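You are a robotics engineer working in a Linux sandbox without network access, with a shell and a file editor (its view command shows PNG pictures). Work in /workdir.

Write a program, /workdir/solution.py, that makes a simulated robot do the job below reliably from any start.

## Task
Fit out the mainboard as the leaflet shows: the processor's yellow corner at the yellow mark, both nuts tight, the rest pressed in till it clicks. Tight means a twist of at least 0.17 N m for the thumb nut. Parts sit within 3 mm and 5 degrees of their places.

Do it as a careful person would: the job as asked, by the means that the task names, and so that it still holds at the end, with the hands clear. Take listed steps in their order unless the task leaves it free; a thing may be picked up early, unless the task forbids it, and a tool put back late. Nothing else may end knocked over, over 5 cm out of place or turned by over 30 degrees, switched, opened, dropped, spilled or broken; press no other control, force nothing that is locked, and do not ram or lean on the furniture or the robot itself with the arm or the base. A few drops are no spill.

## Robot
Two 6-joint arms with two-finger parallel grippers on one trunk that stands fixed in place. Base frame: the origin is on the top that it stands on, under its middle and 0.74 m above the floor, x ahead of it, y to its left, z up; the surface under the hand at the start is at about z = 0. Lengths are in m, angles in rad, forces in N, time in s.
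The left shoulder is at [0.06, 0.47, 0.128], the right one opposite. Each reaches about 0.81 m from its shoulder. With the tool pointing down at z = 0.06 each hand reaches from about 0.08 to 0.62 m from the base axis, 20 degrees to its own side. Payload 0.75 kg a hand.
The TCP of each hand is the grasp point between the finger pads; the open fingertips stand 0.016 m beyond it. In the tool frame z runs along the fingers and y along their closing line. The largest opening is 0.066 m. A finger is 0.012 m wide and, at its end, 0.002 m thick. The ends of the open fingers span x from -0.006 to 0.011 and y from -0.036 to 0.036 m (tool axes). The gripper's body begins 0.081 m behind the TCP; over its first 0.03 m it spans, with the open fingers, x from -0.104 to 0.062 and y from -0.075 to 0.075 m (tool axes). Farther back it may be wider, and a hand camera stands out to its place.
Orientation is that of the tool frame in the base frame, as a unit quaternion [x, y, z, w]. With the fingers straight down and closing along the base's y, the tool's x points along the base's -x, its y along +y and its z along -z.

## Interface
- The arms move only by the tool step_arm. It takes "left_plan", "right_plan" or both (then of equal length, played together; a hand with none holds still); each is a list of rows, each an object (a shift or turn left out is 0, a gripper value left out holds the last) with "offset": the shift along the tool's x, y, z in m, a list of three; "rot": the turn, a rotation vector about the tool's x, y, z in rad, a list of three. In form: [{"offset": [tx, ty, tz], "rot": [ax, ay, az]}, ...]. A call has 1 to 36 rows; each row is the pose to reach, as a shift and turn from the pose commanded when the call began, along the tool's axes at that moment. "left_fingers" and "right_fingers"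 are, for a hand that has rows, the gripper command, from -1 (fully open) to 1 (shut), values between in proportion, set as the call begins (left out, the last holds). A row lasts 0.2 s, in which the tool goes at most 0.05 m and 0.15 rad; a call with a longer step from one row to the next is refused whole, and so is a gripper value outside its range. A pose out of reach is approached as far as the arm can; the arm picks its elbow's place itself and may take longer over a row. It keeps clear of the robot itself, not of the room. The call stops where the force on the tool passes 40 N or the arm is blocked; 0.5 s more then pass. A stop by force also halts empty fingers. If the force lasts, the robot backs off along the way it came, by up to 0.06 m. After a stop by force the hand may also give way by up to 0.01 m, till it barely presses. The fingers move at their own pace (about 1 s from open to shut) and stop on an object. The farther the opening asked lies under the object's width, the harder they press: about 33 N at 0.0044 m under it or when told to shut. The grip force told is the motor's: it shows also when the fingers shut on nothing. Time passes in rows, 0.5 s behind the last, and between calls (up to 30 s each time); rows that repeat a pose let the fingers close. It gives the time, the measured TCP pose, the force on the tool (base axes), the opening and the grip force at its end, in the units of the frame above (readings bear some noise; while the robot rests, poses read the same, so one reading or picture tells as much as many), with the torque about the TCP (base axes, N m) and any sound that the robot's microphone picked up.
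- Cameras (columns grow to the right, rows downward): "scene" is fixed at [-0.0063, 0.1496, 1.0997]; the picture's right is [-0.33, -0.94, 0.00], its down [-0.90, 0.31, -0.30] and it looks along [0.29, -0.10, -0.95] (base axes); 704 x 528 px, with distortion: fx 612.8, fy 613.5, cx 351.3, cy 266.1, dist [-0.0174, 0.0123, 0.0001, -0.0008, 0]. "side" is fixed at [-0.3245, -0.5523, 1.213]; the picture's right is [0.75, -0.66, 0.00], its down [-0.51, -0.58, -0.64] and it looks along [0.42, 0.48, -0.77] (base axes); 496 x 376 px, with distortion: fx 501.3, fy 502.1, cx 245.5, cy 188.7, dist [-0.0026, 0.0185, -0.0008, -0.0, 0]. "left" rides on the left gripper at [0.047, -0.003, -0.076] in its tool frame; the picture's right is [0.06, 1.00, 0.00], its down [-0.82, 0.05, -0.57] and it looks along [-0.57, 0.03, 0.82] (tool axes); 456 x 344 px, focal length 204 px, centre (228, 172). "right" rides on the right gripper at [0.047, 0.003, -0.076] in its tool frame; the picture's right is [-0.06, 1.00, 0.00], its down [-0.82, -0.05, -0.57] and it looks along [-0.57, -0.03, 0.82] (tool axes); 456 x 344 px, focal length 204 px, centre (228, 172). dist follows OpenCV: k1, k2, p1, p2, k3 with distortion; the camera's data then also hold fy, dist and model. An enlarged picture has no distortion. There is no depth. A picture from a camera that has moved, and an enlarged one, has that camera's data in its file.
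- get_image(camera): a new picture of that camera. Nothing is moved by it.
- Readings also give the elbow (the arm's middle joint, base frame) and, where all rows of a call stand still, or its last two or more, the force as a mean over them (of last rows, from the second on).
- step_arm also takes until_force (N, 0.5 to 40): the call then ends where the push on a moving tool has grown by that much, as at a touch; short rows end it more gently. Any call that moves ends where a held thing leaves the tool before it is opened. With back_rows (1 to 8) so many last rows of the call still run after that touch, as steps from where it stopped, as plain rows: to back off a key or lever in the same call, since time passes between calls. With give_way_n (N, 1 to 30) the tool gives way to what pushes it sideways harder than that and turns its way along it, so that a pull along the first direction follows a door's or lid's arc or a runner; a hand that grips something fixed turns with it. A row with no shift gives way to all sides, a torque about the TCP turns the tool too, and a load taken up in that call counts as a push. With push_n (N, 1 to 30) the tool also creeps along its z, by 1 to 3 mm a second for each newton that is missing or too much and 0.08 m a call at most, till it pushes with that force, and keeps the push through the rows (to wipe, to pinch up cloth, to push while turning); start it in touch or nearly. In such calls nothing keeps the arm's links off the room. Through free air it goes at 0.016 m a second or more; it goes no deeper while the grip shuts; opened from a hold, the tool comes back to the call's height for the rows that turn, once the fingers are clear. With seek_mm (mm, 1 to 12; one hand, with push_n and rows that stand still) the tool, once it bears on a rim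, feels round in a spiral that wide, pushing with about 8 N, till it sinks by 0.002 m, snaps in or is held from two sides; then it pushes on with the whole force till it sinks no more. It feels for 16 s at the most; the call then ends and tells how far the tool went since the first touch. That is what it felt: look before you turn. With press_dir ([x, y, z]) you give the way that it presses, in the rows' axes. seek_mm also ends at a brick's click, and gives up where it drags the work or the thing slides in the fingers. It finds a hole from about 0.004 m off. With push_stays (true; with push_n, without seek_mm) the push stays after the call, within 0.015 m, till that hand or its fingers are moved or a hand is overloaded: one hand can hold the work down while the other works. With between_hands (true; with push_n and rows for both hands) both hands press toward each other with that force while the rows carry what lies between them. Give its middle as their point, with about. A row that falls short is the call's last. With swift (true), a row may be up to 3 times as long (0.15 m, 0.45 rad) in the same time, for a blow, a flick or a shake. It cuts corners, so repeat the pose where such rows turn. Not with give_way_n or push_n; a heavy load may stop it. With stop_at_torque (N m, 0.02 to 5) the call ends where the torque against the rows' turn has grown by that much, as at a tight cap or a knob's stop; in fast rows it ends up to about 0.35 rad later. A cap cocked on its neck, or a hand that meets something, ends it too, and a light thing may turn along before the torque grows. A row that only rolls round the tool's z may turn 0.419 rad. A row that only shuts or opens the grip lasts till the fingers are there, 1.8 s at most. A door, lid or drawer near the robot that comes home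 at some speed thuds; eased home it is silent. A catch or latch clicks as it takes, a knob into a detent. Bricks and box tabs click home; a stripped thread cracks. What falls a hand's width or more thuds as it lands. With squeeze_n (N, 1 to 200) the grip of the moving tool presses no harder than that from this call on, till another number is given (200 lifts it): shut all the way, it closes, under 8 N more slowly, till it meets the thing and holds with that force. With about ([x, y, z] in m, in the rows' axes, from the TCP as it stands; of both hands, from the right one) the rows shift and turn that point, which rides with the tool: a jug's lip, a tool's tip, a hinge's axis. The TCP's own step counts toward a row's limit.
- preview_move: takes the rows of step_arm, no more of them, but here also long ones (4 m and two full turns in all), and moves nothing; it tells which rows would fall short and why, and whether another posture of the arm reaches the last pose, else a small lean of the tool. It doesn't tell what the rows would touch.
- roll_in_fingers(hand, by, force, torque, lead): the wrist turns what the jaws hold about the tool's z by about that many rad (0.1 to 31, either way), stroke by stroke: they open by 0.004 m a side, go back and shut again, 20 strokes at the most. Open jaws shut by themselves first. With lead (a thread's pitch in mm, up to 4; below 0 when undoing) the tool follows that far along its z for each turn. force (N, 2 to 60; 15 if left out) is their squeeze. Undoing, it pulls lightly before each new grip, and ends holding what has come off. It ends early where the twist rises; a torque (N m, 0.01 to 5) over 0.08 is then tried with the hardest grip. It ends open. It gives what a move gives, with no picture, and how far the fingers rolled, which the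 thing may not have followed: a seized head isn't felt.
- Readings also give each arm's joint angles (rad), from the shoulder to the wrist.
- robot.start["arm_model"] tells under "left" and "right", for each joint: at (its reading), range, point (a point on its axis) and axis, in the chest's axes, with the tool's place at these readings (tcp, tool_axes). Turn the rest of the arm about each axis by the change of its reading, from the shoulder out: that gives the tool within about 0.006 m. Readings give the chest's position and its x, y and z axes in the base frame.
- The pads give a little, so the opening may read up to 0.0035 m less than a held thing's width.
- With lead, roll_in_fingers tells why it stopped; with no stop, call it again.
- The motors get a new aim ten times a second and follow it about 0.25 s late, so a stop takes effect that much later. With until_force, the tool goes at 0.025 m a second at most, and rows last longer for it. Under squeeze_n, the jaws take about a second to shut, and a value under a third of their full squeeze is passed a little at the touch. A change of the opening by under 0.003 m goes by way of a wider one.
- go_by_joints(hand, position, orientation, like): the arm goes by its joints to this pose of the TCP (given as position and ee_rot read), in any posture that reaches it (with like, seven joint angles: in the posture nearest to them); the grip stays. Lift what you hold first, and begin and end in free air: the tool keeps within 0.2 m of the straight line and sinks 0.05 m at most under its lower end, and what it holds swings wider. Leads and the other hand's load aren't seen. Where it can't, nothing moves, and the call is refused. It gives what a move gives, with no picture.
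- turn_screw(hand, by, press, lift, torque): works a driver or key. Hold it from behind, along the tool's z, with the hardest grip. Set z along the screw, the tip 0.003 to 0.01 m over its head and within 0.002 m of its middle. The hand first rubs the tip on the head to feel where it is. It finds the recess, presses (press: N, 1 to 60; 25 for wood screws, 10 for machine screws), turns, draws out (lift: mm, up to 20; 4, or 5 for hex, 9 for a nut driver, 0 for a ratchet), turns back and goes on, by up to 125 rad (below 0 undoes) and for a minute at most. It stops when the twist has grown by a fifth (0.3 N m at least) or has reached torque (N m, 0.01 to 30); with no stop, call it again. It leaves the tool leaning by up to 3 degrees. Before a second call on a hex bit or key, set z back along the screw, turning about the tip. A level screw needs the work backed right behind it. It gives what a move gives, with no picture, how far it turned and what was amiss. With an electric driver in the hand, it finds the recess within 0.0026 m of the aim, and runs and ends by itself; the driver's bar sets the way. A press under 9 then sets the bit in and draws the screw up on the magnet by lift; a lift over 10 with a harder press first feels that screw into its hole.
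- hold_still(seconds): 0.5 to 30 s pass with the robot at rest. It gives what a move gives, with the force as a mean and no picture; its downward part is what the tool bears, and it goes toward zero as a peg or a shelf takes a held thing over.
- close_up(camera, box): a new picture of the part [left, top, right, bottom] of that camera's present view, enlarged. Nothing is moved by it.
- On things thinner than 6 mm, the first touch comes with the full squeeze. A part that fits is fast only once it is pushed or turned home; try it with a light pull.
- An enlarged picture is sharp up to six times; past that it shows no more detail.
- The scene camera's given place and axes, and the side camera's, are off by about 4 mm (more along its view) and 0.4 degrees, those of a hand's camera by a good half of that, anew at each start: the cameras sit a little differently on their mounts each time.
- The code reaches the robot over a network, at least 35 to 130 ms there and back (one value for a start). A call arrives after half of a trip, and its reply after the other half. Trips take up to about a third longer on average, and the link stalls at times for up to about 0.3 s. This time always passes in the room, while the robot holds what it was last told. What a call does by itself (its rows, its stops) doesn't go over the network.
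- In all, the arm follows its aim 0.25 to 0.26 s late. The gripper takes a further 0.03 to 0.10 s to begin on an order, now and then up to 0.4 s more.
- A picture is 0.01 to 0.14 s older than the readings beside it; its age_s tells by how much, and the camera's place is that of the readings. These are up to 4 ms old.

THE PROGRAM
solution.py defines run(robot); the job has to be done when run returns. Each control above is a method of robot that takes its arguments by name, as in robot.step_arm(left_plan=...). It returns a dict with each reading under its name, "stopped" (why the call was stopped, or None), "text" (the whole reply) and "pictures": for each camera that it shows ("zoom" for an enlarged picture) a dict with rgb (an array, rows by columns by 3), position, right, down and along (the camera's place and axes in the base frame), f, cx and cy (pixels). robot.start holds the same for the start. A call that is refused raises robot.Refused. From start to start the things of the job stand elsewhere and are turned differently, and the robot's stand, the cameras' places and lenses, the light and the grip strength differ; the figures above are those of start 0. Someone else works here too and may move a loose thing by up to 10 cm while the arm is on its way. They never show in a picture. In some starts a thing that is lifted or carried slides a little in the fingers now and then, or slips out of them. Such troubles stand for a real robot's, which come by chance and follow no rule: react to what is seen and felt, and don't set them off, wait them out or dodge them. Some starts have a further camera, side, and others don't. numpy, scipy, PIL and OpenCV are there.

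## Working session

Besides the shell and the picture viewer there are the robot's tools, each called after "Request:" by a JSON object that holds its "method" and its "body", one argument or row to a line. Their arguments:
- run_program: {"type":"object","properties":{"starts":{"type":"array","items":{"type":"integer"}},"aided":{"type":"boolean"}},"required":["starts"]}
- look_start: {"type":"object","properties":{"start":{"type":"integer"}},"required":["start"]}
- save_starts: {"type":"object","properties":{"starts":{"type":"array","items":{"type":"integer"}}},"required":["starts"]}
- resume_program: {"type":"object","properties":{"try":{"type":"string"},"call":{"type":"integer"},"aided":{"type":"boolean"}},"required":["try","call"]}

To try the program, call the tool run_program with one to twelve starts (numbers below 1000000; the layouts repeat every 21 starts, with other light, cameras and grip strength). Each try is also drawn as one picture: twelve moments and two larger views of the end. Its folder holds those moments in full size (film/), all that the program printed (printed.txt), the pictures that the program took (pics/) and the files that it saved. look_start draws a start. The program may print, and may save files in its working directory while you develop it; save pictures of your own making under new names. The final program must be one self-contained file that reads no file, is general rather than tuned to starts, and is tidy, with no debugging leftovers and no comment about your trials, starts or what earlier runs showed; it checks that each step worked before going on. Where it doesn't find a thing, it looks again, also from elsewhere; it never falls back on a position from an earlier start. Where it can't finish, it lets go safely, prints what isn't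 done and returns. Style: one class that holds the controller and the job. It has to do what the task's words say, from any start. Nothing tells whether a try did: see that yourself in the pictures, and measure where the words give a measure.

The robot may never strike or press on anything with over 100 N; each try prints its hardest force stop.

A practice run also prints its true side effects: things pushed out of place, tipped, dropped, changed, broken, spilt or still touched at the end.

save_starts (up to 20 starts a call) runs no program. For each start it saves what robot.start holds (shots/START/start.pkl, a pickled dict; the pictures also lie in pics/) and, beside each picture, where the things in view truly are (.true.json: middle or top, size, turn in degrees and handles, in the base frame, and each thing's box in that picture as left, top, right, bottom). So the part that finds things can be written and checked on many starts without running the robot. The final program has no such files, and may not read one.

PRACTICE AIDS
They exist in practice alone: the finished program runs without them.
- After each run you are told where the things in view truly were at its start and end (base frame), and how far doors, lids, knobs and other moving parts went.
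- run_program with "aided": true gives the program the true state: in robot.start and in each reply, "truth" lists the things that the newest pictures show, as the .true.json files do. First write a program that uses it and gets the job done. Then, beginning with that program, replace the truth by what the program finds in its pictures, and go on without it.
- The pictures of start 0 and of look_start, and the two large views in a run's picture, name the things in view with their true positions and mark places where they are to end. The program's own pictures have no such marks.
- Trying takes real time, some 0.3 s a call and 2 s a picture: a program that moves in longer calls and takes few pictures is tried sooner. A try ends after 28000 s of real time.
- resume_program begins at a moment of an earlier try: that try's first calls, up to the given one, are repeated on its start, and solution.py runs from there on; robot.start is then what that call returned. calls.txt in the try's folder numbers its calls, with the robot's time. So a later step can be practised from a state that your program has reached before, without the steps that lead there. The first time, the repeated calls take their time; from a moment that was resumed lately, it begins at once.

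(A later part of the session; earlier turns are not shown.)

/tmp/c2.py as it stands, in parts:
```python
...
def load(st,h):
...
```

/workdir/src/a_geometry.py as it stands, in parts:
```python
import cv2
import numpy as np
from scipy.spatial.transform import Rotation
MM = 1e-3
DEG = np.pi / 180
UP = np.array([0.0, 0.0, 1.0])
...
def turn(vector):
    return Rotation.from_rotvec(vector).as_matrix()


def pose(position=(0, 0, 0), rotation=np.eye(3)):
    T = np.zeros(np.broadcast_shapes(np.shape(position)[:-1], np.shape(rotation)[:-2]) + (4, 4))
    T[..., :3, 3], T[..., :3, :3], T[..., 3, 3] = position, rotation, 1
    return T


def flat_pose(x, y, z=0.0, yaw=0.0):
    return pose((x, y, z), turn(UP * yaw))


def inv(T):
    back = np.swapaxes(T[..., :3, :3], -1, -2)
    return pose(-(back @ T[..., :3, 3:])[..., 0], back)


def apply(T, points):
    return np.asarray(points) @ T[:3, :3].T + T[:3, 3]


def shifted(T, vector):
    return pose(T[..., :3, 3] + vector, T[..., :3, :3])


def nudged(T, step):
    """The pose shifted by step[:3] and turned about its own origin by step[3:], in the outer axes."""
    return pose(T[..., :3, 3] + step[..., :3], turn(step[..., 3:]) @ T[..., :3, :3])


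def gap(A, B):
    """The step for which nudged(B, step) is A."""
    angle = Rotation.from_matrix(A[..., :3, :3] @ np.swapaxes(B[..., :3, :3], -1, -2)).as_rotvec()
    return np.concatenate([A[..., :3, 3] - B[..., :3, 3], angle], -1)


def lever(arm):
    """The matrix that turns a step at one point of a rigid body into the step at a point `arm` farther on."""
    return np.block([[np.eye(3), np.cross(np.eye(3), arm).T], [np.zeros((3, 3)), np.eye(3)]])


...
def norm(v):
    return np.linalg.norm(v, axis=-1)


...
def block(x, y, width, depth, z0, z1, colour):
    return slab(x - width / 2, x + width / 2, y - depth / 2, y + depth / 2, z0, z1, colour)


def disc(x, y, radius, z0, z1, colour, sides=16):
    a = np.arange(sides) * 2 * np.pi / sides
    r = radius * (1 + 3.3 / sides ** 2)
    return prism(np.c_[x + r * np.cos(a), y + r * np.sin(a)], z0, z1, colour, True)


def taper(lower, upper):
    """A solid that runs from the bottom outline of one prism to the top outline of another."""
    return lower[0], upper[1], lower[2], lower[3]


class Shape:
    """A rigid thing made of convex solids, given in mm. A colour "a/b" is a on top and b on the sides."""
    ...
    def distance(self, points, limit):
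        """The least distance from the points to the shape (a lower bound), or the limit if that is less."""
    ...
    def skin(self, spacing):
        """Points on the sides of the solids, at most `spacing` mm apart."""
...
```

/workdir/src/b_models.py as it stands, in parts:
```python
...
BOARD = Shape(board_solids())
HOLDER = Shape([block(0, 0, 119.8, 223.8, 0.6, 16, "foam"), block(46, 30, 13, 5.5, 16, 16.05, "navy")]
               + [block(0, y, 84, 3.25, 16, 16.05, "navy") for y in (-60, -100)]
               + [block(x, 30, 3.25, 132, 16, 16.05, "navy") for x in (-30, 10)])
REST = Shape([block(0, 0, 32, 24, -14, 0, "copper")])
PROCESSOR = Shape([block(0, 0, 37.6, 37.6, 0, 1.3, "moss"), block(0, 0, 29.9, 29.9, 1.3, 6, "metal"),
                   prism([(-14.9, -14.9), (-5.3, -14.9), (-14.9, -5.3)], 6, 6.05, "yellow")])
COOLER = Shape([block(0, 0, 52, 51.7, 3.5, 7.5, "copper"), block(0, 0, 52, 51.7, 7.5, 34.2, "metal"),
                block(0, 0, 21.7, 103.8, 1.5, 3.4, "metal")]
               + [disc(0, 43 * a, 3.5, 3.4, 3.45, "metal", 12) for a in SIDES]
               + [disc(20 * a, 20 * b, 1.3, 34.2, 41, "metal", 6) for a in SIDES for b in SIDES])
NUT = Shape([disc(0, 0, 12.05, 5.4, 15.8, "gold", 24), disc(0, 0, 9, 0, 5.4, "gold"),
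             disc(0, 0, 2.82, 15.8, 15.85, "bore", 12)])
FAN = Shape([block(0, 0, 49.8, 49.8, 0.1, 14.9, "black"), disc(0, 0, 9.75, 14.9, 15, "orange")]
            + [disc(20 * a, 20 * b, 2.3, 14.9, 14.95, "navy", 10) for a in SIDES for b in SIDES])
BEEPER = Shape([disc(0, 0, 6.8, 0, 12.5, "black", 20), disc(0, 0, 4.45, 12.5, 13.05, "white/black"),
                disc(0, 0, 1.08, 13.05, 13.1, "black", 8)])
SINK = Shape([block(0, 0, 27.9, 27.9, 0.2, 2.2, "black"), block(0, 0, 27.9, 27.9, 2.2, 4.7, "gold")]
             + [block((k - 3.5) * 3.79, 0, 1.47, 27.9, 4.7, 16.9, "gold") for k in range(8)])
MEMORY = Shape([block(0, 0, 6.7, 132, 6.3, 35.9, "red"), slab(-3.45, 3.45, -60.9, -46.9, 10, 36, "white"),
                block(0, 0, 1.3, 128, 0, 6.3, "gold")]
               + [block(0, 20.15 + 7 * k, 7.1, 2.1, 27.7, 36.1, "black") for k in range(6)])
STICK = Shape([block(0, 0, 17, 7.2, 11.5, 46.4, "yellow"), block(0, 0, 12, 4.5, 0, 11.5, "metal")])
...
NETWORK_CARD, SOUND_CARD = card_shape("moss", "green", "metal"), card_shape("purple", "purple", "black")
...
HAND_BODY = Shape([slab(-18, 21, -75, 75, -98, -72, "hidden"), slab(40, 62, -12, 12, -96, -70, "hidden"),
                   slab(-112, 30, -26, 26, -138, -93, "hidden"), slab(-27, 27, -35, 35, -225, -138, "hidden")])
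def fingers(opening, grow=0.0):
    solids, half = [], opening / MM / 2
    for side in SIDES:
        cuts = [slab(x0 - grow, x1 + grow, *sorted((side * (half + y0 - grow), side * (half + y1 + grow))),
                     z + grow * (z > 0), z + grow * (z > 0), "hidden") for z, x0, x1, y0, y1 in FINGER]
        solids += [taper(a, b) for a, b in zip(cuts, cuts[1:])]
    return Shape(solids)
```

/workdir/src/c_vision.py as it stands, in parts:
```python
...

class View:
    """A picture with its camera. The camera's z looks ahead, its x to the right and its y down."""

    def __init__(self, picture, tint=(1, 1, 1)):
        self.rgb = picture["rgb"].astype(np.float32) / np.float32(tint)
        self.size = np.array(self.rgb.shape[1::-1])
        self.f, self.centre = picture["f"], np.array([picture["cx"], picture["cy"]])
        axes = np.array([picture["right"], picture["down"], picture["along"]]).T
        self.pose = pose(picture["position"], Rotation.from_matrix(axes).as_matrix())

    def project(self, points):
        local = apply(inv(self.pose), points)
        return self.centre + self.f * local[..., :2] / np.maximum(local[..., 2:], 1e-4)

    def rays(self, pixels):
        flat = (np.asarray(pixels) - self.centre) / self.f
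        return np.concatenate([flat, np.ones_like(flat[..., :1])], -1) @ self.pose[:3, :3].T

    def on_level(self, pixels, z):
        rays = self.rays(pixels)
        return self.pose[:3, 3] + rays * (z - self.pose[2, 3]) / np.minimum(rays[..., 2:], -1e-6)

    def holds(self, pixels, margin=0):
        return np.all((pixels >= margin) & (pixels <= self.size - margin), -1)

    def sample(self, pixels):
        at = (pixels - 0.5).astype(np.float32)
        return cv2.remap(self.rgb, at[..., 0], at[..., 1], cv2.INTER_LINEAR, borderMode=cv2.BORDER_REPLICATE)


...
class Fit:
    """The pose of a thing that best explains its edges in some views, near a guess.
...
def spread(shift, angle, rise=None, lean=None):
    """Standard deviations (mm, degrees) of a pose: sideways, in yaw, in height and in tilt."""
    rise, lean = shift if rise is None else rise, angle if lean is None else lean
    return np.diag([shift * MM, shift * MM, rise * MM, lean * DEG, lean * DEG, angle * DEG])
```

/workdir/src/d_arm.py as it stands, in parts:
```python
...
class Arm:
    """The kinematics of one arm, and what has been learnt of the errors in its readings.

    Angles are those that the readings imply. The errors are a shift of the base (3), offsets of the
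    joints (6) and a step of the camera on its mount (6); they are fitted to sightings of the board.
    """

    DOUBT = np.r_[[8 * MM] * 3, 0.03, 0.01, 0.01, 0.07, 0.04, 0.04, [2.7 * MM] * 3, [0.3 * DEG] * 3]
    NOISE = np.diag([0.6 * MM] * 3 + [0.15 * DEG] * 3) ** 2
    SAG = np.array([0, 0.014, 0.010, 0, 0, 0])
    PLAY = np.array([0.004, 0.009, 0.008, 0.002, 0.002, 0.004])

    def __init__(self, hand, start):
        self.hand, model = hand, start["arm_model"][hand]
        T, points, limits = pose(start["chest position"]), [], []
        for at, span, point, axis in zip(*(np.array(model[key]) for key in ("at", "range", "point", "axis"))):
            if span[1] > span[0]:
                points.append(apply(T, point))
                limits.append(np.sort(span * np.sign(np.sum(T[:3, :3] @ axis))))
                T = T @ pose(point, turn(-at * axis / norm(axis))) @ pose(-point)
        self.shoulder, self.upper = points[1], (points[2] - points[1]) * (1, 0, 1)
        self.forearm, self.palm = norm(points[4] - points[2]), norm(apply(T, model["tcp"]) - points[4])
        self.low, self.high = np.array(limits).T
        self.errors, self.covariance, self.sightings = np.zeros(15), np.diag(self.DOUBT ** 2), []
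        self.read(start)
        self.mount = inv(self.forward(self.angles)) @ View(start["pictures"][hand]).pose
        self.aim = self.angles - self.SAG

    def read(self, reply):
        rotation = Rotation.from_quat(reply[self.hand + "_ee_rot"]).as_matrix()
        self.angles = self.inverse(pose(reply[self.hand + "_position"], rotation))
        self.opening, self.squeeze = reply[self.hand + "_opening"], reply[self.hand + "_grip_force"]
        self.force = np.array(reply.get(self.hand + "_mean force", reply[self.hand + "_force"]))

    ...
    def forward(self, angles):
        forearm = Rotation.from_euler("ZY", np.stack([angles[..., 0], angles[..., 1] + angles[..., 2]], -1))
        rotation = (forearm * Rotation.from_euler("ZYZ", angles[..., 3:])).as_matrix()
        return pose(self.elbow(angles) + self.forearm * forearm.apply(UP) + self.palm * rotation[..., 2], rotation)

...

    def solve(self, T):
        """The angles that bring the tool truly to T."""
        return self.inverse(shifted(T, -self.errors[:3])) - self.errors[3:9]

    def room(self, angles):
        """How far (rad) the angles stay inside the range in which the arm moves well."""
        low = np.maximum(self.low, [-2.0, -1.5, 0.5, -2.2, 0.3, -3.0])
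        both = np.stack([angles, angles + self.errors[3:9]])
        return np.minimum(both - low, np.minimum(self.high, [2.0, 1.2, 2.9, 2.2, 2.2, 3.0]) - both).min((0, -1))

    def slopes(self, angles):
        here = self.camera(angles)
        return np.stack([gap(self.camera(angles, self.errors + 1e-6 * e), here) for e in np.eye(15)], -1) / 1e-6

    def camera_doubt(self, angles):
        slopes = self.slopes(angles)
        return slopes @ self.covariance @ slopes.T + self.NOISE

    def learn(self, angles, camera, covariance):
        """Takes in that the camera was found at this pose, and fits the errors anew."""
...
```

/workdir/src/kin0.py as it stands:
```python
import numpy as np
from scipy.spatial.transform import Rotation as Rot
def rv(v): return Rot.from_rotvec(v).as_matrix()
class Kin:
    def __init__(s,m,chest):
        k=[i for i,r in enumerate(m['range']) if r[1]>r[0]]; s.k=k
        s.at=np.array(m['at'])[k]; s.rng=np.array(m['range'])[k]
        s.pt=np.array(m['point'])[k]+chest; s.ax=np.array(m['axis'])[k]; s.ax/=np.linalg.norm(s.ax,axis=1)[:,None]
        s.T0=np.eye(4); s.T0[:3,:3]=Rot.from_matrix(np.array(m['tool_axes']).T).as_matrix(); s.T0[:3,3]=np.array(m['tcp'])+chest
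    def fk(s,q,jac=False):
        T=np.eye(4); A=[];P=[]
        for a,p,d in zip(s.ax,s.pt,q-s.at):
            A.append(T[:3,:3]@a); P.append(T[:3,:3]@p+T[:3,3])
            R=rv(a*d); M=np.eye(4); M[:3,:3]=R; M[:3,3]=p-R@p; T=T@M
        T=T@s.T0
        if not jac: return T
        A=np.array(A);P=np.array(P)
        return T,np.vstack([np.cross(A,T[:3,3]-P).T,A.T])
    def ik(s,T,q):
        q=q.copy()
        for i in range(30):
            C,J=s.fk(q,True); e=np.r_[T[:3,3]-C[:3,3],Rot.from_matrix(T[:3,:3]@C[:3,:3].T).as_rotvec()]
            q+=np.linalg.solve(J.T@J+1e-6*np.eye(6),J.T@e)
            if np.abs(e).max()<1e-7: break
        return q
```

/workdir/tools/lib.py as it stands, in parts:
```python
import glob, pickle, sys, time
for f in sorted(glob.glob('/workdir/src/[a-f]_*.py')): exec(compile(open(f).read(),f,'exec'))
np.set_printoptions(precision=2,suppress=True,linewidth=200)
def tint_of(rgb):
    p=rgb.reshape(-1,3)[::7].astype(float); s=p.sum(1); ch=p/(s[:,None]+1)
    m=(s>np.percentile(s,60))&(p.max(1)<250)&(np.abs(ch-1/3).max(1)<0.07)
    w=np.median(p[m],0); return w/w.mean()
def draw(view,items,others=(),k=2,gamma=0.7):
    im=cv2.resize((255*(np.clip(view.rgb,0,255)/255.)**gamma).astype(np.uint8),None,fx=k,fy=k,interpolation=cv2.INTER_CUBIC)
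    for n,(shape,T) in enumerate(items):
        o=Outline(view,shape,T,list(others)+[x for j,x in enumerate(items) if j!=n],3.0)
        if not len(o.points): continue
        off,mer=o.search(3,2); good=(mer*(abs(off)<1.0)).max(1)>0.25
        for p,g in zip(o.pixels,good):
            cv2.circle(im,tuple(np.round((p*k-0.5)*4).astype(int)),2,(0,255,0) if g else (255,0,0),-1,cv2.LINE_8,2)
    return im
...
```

```bash
cd /workdir; cat > tools/build.py <<'E'
"""build.py [dev file ...]: concatenates src/[a-w]_*.py (+ dev files) into solution.py"""
import glob, sys
def source(): return ''.join(open(f).read() for f in sorted(glob.glob('/workdir/src/[a-w]_*.py')))
if __name__=='__main__':
    text=source()+''.join('\n'+open(f).read() for f in sys.argv[1:])
    compile(text,'solution.py','exec'); open('/workdir/solution.py','w').write(text); print(len(text.splitlines()),'lines')
E
python3 - <<'E'
s=open('/workdir/tools/lib.py').read()
s=s.replace("for f in sorted(glob.glob('/workdir/src/[a-f]_*.py')): exec(compile(open(f).read(),f,'exec'))",
"open('/tmp/_all.py','w').write(''.join(open(f).read() for f in sorted(glob.glob('/workdir/src/[a-w]_*.py')))); exec(compile(open('/tmp/_all.py').read(),'/tmp/_all.py','exec'))")
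a=s.index('def tint_of'); b=s.index('def draw'); s=s[:a]+s[b:]
open('/workdir/tools/lib.py','w').write(s)
s=open('/workdir/src/c_vision.py').read()
s=s.replace('''class View:''','''def tint_of(rgb):
    """The colour cast of a picture, from its bright, nearly grey pixels."""
    pixels = rgb.reshape(-1, 3)[::7] + 1.0
    total = pixels.sum(1)
    grey = (total > np.percentile(total, 60)) & (pixels.max(1) < 250)
    grey &= abs(pixels / total[:, None] - 1 / 3).max(1) < 0.07
    tint = np.median(pixels[grey], 0) if grey.any() else np.ones(3)
    return tint / tint.mean()


class View:''')
open('/workdir/src/c_vision.py','w').write(s)
s=open('/workdir/src/d_arm.py').read()
s=s.replace("DOUBT = np.r_[[8 * MM] * 3, 0.03, 0.01, 0.01, 0.07, 0.04, 0.04,","DOUBT = np.r_[12 * MM, 12 * MM, 7 * MM, 0.035, 0.012, 0.012, 0.08, 0.04, 0.04,")
s=s.replace("        self.aim = self.angles - self.SAG\n","        self.aim = self.angles - self.SAG\n        self.load, self.grasp = None, None\n")
open('/workdir/src/d_arm.py','w').write(s)
E
mv src/base0.py src/kin0.py tools/
cat > src/e_parts.py <<'E'


# ---------------------------------------------------------------- things and the ways to hold them

TIP = np.array([1.75, 0, 16]) * MM
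WIDEST = 66 * MM


class Thing:
    def __init__(self, name, shape, T=None):
        self.name, self.shape, self.pose = name, shape, T


class Part(Thing):
    """A part of the kit. Its seat is given on the board; it fits there in `turns` equal turns about its z.

    A pinch is (place of the fingertips, closing axis, width) in the part's own axes.
    """

    def __init__(self, name, shape, seat, turns, pinches, lean, travel):
        super().__init__(name, shape)
        self.seats = [flat_pose(*np.array(seat) * MM, 2 * np.pi * k / turns) for k in range(turns)]
        self.travel, self.done = travel * MM, False
        self.skin = shape.skin(8)
        self.grasps = []
        for place, axis, width in pinches:
            for angle in np.linspace(-lean, lean, 1 + 2 * round(lean / 6)) * DEG:
                along = turn(np.array(axis) * angle) @ -UP
                for closing in np.array([axis, np.negative(axis)]):
                    R = np.array([np.cross(closing, along), closing, along]).T
                    cost = abs(angle) / 0.3 + norm(np.array(place[:2])) / 20
                    self.grasps.append((pose(np.array(place) * MM - R @ TIP, R), width * MM, cost))


ACROSS_X, ACROSS_Y = (1, 0, 0), (0, 1, 0)


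def round_pinches(height, width):
    return [((0, 0, height), (np.cos(a), np.sin(a), 0), width) for a in np.arange(6) * np.pi / 6]


def kit():
    """The parts in the order of the leaflet."""
    memory = [((0, y, 20), ACROSS_X, 6.7) for y in (0, -15, 15)]
    card = [((x, 0, 32), ACROSS_Y, 8.1) for x in (0, 15, -15)]
    return [
        Part("processor", PROCESSOR, (-22, 22, 19), 1, [((0, 0, -1), ACROSS_Y, 37.6)], 12, 4),
        Part("cooler", COOLER, (-22, 22, 25), 2, [((0, 0, 18), ACROSS_X, 52)], 24, 26),
        Part("first nut", NUT, (-22, 65, 29), 12, round_pinches(8, 24), 0, 22),
        Part("second nut", NUT, (-22, -21, 29), 12, round_pinches(8, 24), 0, 22),
        Part("beeper", BEEPER, (21, -30, 18.3), 12, round_pinches(4, 13.6), 18, 6),
        Part("fan", FAN, (-22, 22, 59.2), 4, [((0, 0, 4), axis, 49.8) for axis in (ACROSS_X, ACROSS_Y)], 18, 8),
        Part("first memory module", MEMORY, (45, 18, 17), 1, memory, 42, 7),
        Part("second memory module", MEMORY, (75, 18, 17), 1, memory, 42, 7),
        Part("network card", NETWORK_CARD, (-36, -48, 17), 1, card, 42, 7),
        Part("sound card", SOUND_CARD, (-36, -76, 17), 1, card, 42, 7),
        Part("heat sink", SINK, (37, -69, 16), 2, [((0, 0, 8), axis, 27.9) for axis in (ACROSS_X, ACROSS_Y)], 24, 3),
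        Part("boot stick", STICK, (73, -68, 18), 2, [((0, 0, 32), ACROSS_Y, 7.2), ((0, 0, 32), ACROSS_X, 17)], 42, 12),
    ]
E
cat > src/f_motion.py <<'E'


# ---------------------------------------------------------------- the job

class Trouble(Exception):
    """A step did not work out."""


class Job:
    """Controls the robot and fits out the mainboard."""

    def __init__(self, robot):
        self.robot = robot
        self.left, self.right = Arm("left", robot.start), Arm("right", robot.start)
        self.tints = {name: tint_of(picture["rgb"]) for name, picture in robot.start["pictures"].items()}
        self.board, self.parts, self.fixtures = Thing("board", BOARD), kit(), []
        self.clicks = 0

    # ------------------------------------------------------------ moving

    def call(self, control, **arguments):
        reply = getattr(self.robot, control)(**arguments)
        self.left.read(reply), self.right.read(reply)
        self.clicks += "click" in reply["text"]
        return reply

    def send(self, arm, aims, opening=None, **options):
        """One call that commands these angles, row by row."""
        steps = gap(inv(arm.forward(arm.aim)) @ arm.forward(np.array(aims)), np.eye(4))
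        options[arm.hand + "_plan"] = [{"offset": list(step[:3]), "rot": list(step[3:])} for step in steps]
        if opening is not None:
            options[arm.hand + "_fingers"] = float(np.clip(1 - 2 * opening / WIDEST, -1, 1))
        arm.aim = aims[-1]
        return self.call("step_arm", **options)

    def follow(self, arm, path, pace=1.0, rest=2, **options):
        """Runs through a list of angles, leading each joint by its play. Returns why it stopped short, if so."""
        path = np.vstack([arm.angles, path])
        steps = gap(arm.forward(path[1:]), arm.forward(path[:-1]))
        length = np.r_[0, np.cumsum(np.maximum(norm(steps[:, :3]) / 0.034, norm(steps[:, 3:]) / 0.11) + 1e-6)]
        marks = np.linspace(0, length[-1], 2 + int(length[-1] / pace))
        path = np.stack([np.interp(marks, length, joint) for joint in path.T], 1)
        slack, aims = arm.slack(), []
        for before, after in zip(path, path[1:]):
            slack = np.clip(slack + 6 * (after - before), -arm.PLAY, arm.PLAY)
            aims.append(after - arm.SAG + slack)
        aims += aims[-1:] * rest
        for first in range(0, len(aims), 36):
            stopped = self.send(arm, aims[first:first + 36], **options)["stopped"]
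            if stopped:
                arm.aim = arm.angles - arm.SAG
                return stopped
        arm.aim = arm.angles - arm.SAG + arm.slack()
        return None

    def line(self, arm, goal, pace=1.0, **options):
        return self.follow(arm, arm.straight(arm.tool(), goal), pace, **options)

    def settle(self, arm, goal, within=0.7 * MM, tries=3):
        """Corrects in free air till the fingertips are at their goal."""
        for _ in range(tries):
            miss = gap(goal @ pose(TIP), arm.tool() @ pose(TIP))
            if norm(miss[:3]) < within and norm(miss[3:]) < within / (60 * MM):
                break
            self.line(arm, goal)

    def grip(self, arm, opening, **options):
        rows = 2 + int(abs(opening - arm.opening) / (12 * MM))
        return self.send(arm, [arm.aim] * rows, opening, **options)

    def travel(self, arm, goal, opening=None):
        """Goes up, over and down to the goal by a way that is clear."""
        start = arm.tool()
        for height in (0, 0.12, 0.16, 0.2, 0.25, 0.3):
            up, down = (shifted(T, UP * max(0, height - T[2, 3])) for T in (start, goal))
            path = np.vstack([arm.straight(start, up), np.linspace(arm.solve(up), arm.solve(down), 30),
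                              arm.straight(down, goal)])
            if self.is_clear(arm, path, opening):
                if self.follow(arm, path, opening=opening):
                    raise Trouble("the arm met something on its way")
                return
        raise Trouble("no clear way for the arm")

    # ------------------------------------------------------------ keeping clear

    def things(self, *without):
        held = (self.left.load, self.right.load)
        return [thing for thing in [self.board] + self.fixtures + self.parts
                if thing.pose is not None and thing not in without + held]

    def clearance(self, points, limit, *without):
        """How far the points keep from the table and the things on it, up to a limit."""
        limit = min(limit, points[:, 2].min())
        low, high = points.min(0), points.max(0)
        for thing in self.things(*without):
            middle = apply(thing.pose, thing.shape.middle)
            if norm(np.clip(middle, low, high) - middle) < norm(thing.shape.high - thing.shape.middle) + limit:
                limit = thing.shape.distance(apply(inv(thing.pose), points), limit)
        return limit

    def is_clear(self, arm, path, opening=None):
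        """Whether the hand and its load keep well away from everything, and no closer than at the ends."""
        if arm.room(path).min() < min(0, arm.room(path[0])):
            return False
        points = hand_skin(max(arm.opening, opening or 0), 15)
        if arm.load:
            points = np.vstack([points, apply(arm.grasp, arm.load.skin)])
        tools = arm.tool(path)
        ends = [self.clearance(apply(tools[k], points), 0.03) - 2 * MM for k in (0, -1)]
        for T in tools[1:-1]:
            wanted = min(0.03, *(end + 0.4 * norm(T[:2, 3] - tools[k][:2, 3]) for end, k in zip(ends, (0, -1))))
            if self.clearance(apply(T, points), wanted) < wanted:
                return False
        return True
E
cat >> src/d_arm.py <<'E'
E
python3 - <<'E'
s=open('/workdir/src/d_arm.py').read()
s=s.replace('''    def room(self, angles):''','''    def straight(self, start, goal):
        """The angles along a straight way of the tool."""
        step = gap(goal, start)
        return self.solve(nudged(start, np.linspace(0, step, 2 + int(norm(step[:3]) / 0.01 + norm(step[3:]) / 0.05))[1:]))

    def slack(self):
        """How far the commanded angles lie ahead of the joints while the hand is in free air."""
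        return np.clip(self.aim + self.SAG - self.angles, -self.PLAY, self.PLAY)

    def room(self, angles):''')
open('/workdir/src/d_arm.py','w').write(s)
s=open('/workdir/src/b_models.py').read()
s+='''

@functools.lru_cache(maxsize=None)
def cached_skin(opening, spacing):
    return np.vstack([fingers(opening * MM).skin(spacing), HAND_BODY.skin(3 * spacing)])


def hand_skin(opening, spacing):
    return cached_skin(round(opening / MM), spacing)
'''
open('/workdir/src/b_models.py','w').write(s)
s=open('/workdir/src/a_geometry.py').read()
s=s.replace('import cv2\n','import functools\n\nimport cv2\n',1)
open('/workdir/src/a_geometry.py','w').write(s)
E
cat > src/g_seeing.py <<'E'

    # ------------------------------------------------------------ seeing with a hand's camera

    def look(self, arm, points=None):
        """A picture from the hand, enlarged around the points if there are any."""
        view = View(self.robot.get_image(camera=arm.hand)["pictures"][arm.hand], self.tints[arm.hand]) \
            if points is None else self.enlarge(arm.hand, arm.view(), points)
        view.pose = arm.camera()
        return view

    def enlarge(self, camera, whole, points):
        pixels = np.clip(whole.project(points), 0, whole.size)
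        half = whole.size / 2 * np.clip(np.max(np.ptp(pixels, axis=0) / whole.size), 0.2, 1)
        middle = np.clip((pixels.min(0) + pixels.max(0)) / 2, half, whole.size - half)
        box = [int(v) for v in (*(middle - half), *(middle + half))]
        return View(self.robot.close_up(camera=camera, box=box)["pictures"]["zoom"], self.tints[camera])

    def scenery(self, arm, *without):
        """All that may hide or lie behind a thing in the hand's pictures, as (shape, pose) pairs."""
        tool = arm.tool()
        pairs = [(thing.shape, thing.pose) for thing in self.things(*without)]
        if arm.load and arm.load not in without:
            pairs.append((arm.load.shape, tool @ arm.grasp))
        return pairs + [(fingers(arm.opening, 1.5), tool)]

    def sight_board(self, arm, views):
        """Learns the arm's errors from the board. Returns the board's pose as the arm sees it from here."""
        camera, board = arm.camera(), self.board.pose
        there = lever(board[:3, 3] - camera[:3, 3])
        doubt = np.linalg.cholesky(there @ arm.camera_doubt(arm.angles) @ there.T) * 1.5
        others = self.scenery(arm, self.board)
        fit = Fit(views[:1], BOARD, board, doubt, others, 2000)
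        fit = Fit(views, BOARD, fit.pose, spread(3, 1.5), others, 0)
        self.note("board", arm, views, fit, others)
        if fit.score < 0.4:
            return None
        back = np.linalg.inv(there)
        seen = board @ inv(fit.pose) @ camera
        arm.learn(arm.angles, seen, back @ fit.covariance @ back.T)
        for view in views:
            view.pose = arm.camera()
        return arm.camera() @ inv(seen) @ board

    def calibrate(self, arm, count):
        """Looks at the board from postures that tell most about the arm's errors."""
        random = np.random.RandomState(0)
        centre, postures = self.board.pose[:3, 3], []
        while len(postures) < 150:
            back = turn(UP * random.uniform(0, 2 * np.pi)) @ turn((random.uniform(0, 0.7), 0, 0))
            R = back @ turn(UP * random.uniform(0, 2 * np.pi)) @ turn((np.pi + 0.15, 0, 0))
            T = pose(centre + back[:, 2] * random.uniform(0.22, 0.3), R) @ inv(arm.mount)
            angles = arm.solve(T)
            if (arm.room(angles) > 0.15 and abs(angles[3]) < 1.3
                    and self.clearance(apply(T, hand_skin(WIDEST, 15)), 0.06) >= 0.06):
                postures.append(angles)
        postures = np.array(postures)
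        for _ in range(count):
            gain = np.linalg.slogdet(arm.slopes(postures) @ arm.covariance @ np.swapaxes(arm.slopes(postures), 1, 2)
                                     + arm.NOISE)[1]
            best = np.argmax(gain - 1.2 * abs(postures - arm.angles).max(1))
            self.travel(arm, arm.tool(postures[best]), WIDEST)
            self.sight_board(arm, [self.look(arm), self.look(arm, apply(self.board.pose, BOARD.corners * 0.6))])
            postures = np.delete(postures, best, 0)
E
python3 - <<'E'
s=open('/workdir/src/d_arm.py').read()
s=s.replace('''        self.mount = inv(self.forward(self.angles)) @ View(start["pictures"][hand]).pose
''','''        self.lens = View(start["pictures"][hand])
        self.mount = inv(self.forward(self.angles)) @ self.lens.pose
''')
s=s.replace('''    def solve(self, T):''','''    def view(self):
        self.lens.pose = self.camera()
        return self.lens

    def solve(self, T):''')
open('/workdir/src/d_arm.py','w').write(s)
E
cat > src/x_dev.py <<'E'
import pickle, time, os, traceback
np.set_printoptions(precision=2,suppress=True,linewidth=220)
LEAF=Shape([taper(block(0,0,193,420,0,0,"hidden"),block(0,0,8,420,265,265,"hidden"))])
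POLE=Shape([disc(0,0,48,0,30,"hidden"),disc(0,0,20,30,500,"hidden")])
def truth_pose(t):
    c=np.array(t['centre']); R=turn(UP*t['yaw']*DEG)@turn([t['tilt']*DEG,0,0])
    return pose(c-R@[0,0,t['size'][2]/2],R)
class Dev(Job):
    def __init__(s,robot):
        super().__init__(robot); s.f=open('log.txt','w'); s.notes=[]; s.n=0; s.t=robot.start['time']; s.calls=[]; s.truth={}; s.quiet=True
        class R:
            def __getattr__(_,name):
                if name in('start','Refused'): return getattr(robot,name)
                def f(**k):
                    r=getattr(robot,name)(**k); s.n+=1; s.t=r.get('time',s.t); s.last=r
                    for t in r.get('truth') or []: s.truth.setdefault(t['name'],[]).append((s.n,t))
                    return r
                return f
        s.robot=R()
    def log(s,*a): print('[%d %.1f]'%(s.n,s.t),*a,file=s.f,flush=True)
    def call(s,control,**k):
        r=super().call(control,**k)
        s.calls.append((s.n,control,{a:b for a,b in k.items() if 'plan' not in a},s.left.aim.copy(),s.left.angles.copy(),s.left.force,r['text']))
        extra=[l for l in r['text'].splitlines() if not l.startswith(('left_','right_','time','chest','truth'))]
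        if extra or r['stopped']: s.log('  reply',control,r['stopped'],'|',' '.join(extra)[:400])
        return r
    def note(s,what,arm,views,fit,others):
        s.notes.append(dict(n=s.n,what=what,hand=arm and arm.hand,views=[(np.clip(v.rgb,0,255).astype(np.uint8),v.f,v.centre,v.pose.copy()) for v in views],pose=fit.pose,score=fit.score,
            others=[([k for k,v in globals().items() if v is sh] or [sh.solids],T) for sh,T in others],tool=arm and arm.tool(),angles=arm and arm.angles,opening=arm and arm.opening))
        s.log('fit',len(s.notes)-1,what,'score %.2f count %d'%(fit.score,fit.count),'sd',np.sqrt(np.diag(fit.covariance))/np.r_[[MM]*3,[DEG]*3])
    def from_truth(s):
        T={}
        for t in s.robot.start['truth']: T.setdefault(t['name'],[]).append(t)
        s.board.pose=truth_pose(T['mainboard test rig'][0]); s.board.pose[2,3]=0
        names={'processor':'processor','cooler':'processor cooler','nut':'thumb nut','beeper':'beeper','fan':'cooler fan','module':'memory module','network card':'network card','sound card':'sound card','sink':'chip heat sink','stick':'boot stick'}
        for p in s.parts:
            n=[v for k,v in names.items() if p.name.endswith(k)][0]
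            if T.get(n): p.pose=truth_pose(T[n].pop()); p.true_name=n
        s.fixtures=[Thing('leaflet',LEAF,flat_pose(.61,.19)),Thing('pole',POLE,np.eye(4))]
        if s.parts[0].pose is not None: s.fixtures.append(Thing('rest',REST,s.parts[0].pose))
        for n in T:
            if 'holder' in n: H=truth_pose(T[n][0]); H[2,3]=0; s.fixtures.append(Thing('holder',HOLDER,H))
    def dump(s):
        pickle.dump(dict(notes=s.notes,calls=s.calls,truth=s.truth),open('log.pkl','wb'))
def mmdeg(g): return g/np.r_[[MM]*3,[DEG]*3]
def run(robot):
    s=Dev(robot)
    try: experiment(s)
    except Exception: s.log(traceback.format_exc()); print(traceback.format_exc()[-600:])
    s.dump()
E
cat > /tmp/x1.py <<'E'
def experiment(s):
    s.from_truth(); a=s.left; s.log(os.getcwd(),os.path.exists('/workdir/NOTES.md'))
    s.calibrate(a,6); s.log('errors',a.errors*1e3)
    rnd=np.random.RandomState(0)
    for k in range(3):
        T=s.board.pose@pose((rnd.uniform(-.06,.06),rnd.uniform(-.06,.06),.12),np.diag([-1.,1,-1])); T[:3,:3]=turn(UP*rnd.uniform(-1.5,.5))@np.diag([-1.,1,-1])
        s.travel(a,T); s.log('travel',mmdeg(gap(T,a.tool())))
        for j in range(6):
            for i in range(3):
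                s.line(a,T); s.log('  ',j,i,mmdeg(gap(T,a.tool())),(a.solve(T)-a.angles)*1e3)
            T=shifted(T,np.r_[rnd.randn(2)*.002,-.008*(j%2)])
E
python3 tools/build.py src/x_dev.py /tmp/x1.py
```

```text
869 lines
```

Request:
{"method": "run_program", "body": {
  "starts": [0,7],
  "aided": true
}}

```text
start 0: the program ran to its end; ended at 101 s after 75 calls; force stops 0; side effects: none; picture: runs/011_start0/film.png
truly, at the start (base frame, m): mainboard test rig middle [0.294, 0.184, 0.026], turned -88.0 degrees; processor middle [0.292, 0.332, 0.017], turned -93.0 degrees; processor cooler middle [0.211, 0.444, 0.021], turned -27.0 degrees; thumb nut middle [0.429, 0.348, 0.008], turned 150.0 degrees; thumb nut middle [0.441, 0.222, 0.008], turned -19.0 degrees; cooler fan middle [0.077, 0.227, 0.008], turned -102.0 degrees; memory module middle [0.375, -0.025, 0.028], turned -98.0 degrees; memory module middle [0.369, -0.064, 0.028], turned -98.0 degrees; network card middle [0.11, -0.067, 0.006], turned -9.0 degrees; sound card middle [0.336, 0.05, 0.01], turned -10.0 degrees; chip heat sink middle [0.381, 0.411, 0.008], turned -124.0 degrees; boot stick middle [0.364, -0.1, 0.029], turned -98.0 degrees; beeper middle [0.209, 0.362, 0.007], turned 166.0 degrees; arcade stick case middle [0.28, -0.44, 0.026], turned -90.0 degrees; leaflet middle [0.579, -0.44, 0.133], turned -90.0 degrees; shaft sleeve middle [0.345, -0.25, 0.016], turned -90.0 degrees
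truly, at the end (base frame, m): mainboard test rig middle [0.294, 0.184, 0.026], turned -88.0 degrees; processor middle [0.292, 0.332, 0.017], turned -93.0 degrees; processor cooler middle [0.211, 0.444, 0.021], turned -27.0 degrees; thumb nut middle [0.429, 0.348, 0.008], turned 150.0 degrees; thumb nut middle [0.441, 0.222, 0.008], turned -19.0 degrees; cooler fan middle [0.077, 0.227, 0.008], turned -102.0 degrees; memory module middle [0.375, -0.025, 0.028], turned -98.0 degrees; memory module middle [0.369, -0.064, 0.028], turned -98.0 degrees; network card middle [0.11, -0.067, 0.006], turned -9.0 degrees; sound card middle [0.336, 0.05, 0.01], turned -10.0 degrees; chip heat sink middle [0.381, 0.411, 0.008], turned -124.0 degrees; boot stick middle [0.364, -0.1, 0.029], turned -98.0 degrees; beeper middle [0.209, 0.362, 0.007], turned 166.0 degrees; arcade stick case middle [0.28, -0.44, 0.026], turned -90.0 degrees; leaflet middle [0.579, -0.44, 0.133], turned -90.0 degrees; card holder middle [0.341, -0.05, 0.008], turned -98.0 degrees

start 7: the program ran to its end; ended at 70 s after 76 calls; force stops 0; side effects: none; picture: runs/011_start7/film.png
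truly, at the start (base frame, m): mainboard test rig middle [0.33, 0.17, 0.026], turned -90.0 degrees; processor middle [0.303, 0.368, 0.017], turned -126.0 degrees; processor cooler middle [0.137, 0.108, 0.021], turned 42.0 degrees; thumb nut middle [0.383, 0.35, 0.008], turned -132.0 degrees; thumb nut middle [0.293, 0.428, 0.008], turned 119.0 degrees; cooler fan middle [0.497, 0.454, 0.008], turned -167.0 degrees; memory module middle [0.412, -0.016, 0.028], turned -91.0 degrees; memory module middle [0.411, -0.056, 0.028], turned -91.0 degrees; network card middle [0.222, -0.09, 0.006], turned -120.0 degrees; sound card middle [0.461, 0.095, 0.011], turned -80.0 degrees; chip heat sink middle [0.174, 0.339, 0.008], turned 6.0 degrees; boot stick middle [0.41, -0.092, 0.029], turned -91.0 degrees; beeper middle [0.474, 0.179, 0.007], turned -134.0 degrees; card holder middle [0.381, -0.045, 0.008], turned -91.0 degrees; ball top middle [0.33, -0.175, 0.016], turned -90.0 degrees; small orange button middle [0.395, -0.185, 0.015], turned -90.0 degrees
truly, at the end (base frame, m): mainboard test rig middle [0.33, 0.17, 0.026], turned -90.0 degrees; processor middle [0.303, 0.368, 0.017], turned -126.0 degrees; processor cooler middle [0.137, 0.108, 0.021], turned 42.0 degrees; thumb nut middle [0.383, 0.35, 0.008], turned -132.0 degrees; thumb nut middle [0.293, 0.428, 0.008], turned 119.0 degrees; cooler fan middle [0.497, 0.454, 0.008], turned -167.0 degrees; memory module middle [0.412, -0.016, 0.028], turned -91.0 degrees; memory module middle [0.411, -0.056, 0.028], turned -91.0 degrees; network card middle [0.222, -0.09, 0.006], turned -120.0 degrees; sound card middle [0.461, 0.095, 0.011], turned -80.0 degrees; chip heat sink middle [0.174, 0.339, 0.008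], turned 6.0 degrees; boot stick middle [0.41, -0.092, 0.029], turned -91.0 degrees; beeper middle [0.474, 0.179, 0.007], turned -134.0 degrees; card holder middle [0.381, -0.045, 0.008], turned -91.0 degrees; ball top middle [0.33, -0.175, 0.016], turned -90.0 degrees; small orange button middle [0.395, -0.185, 0.015], turned -90.0 degrees
```

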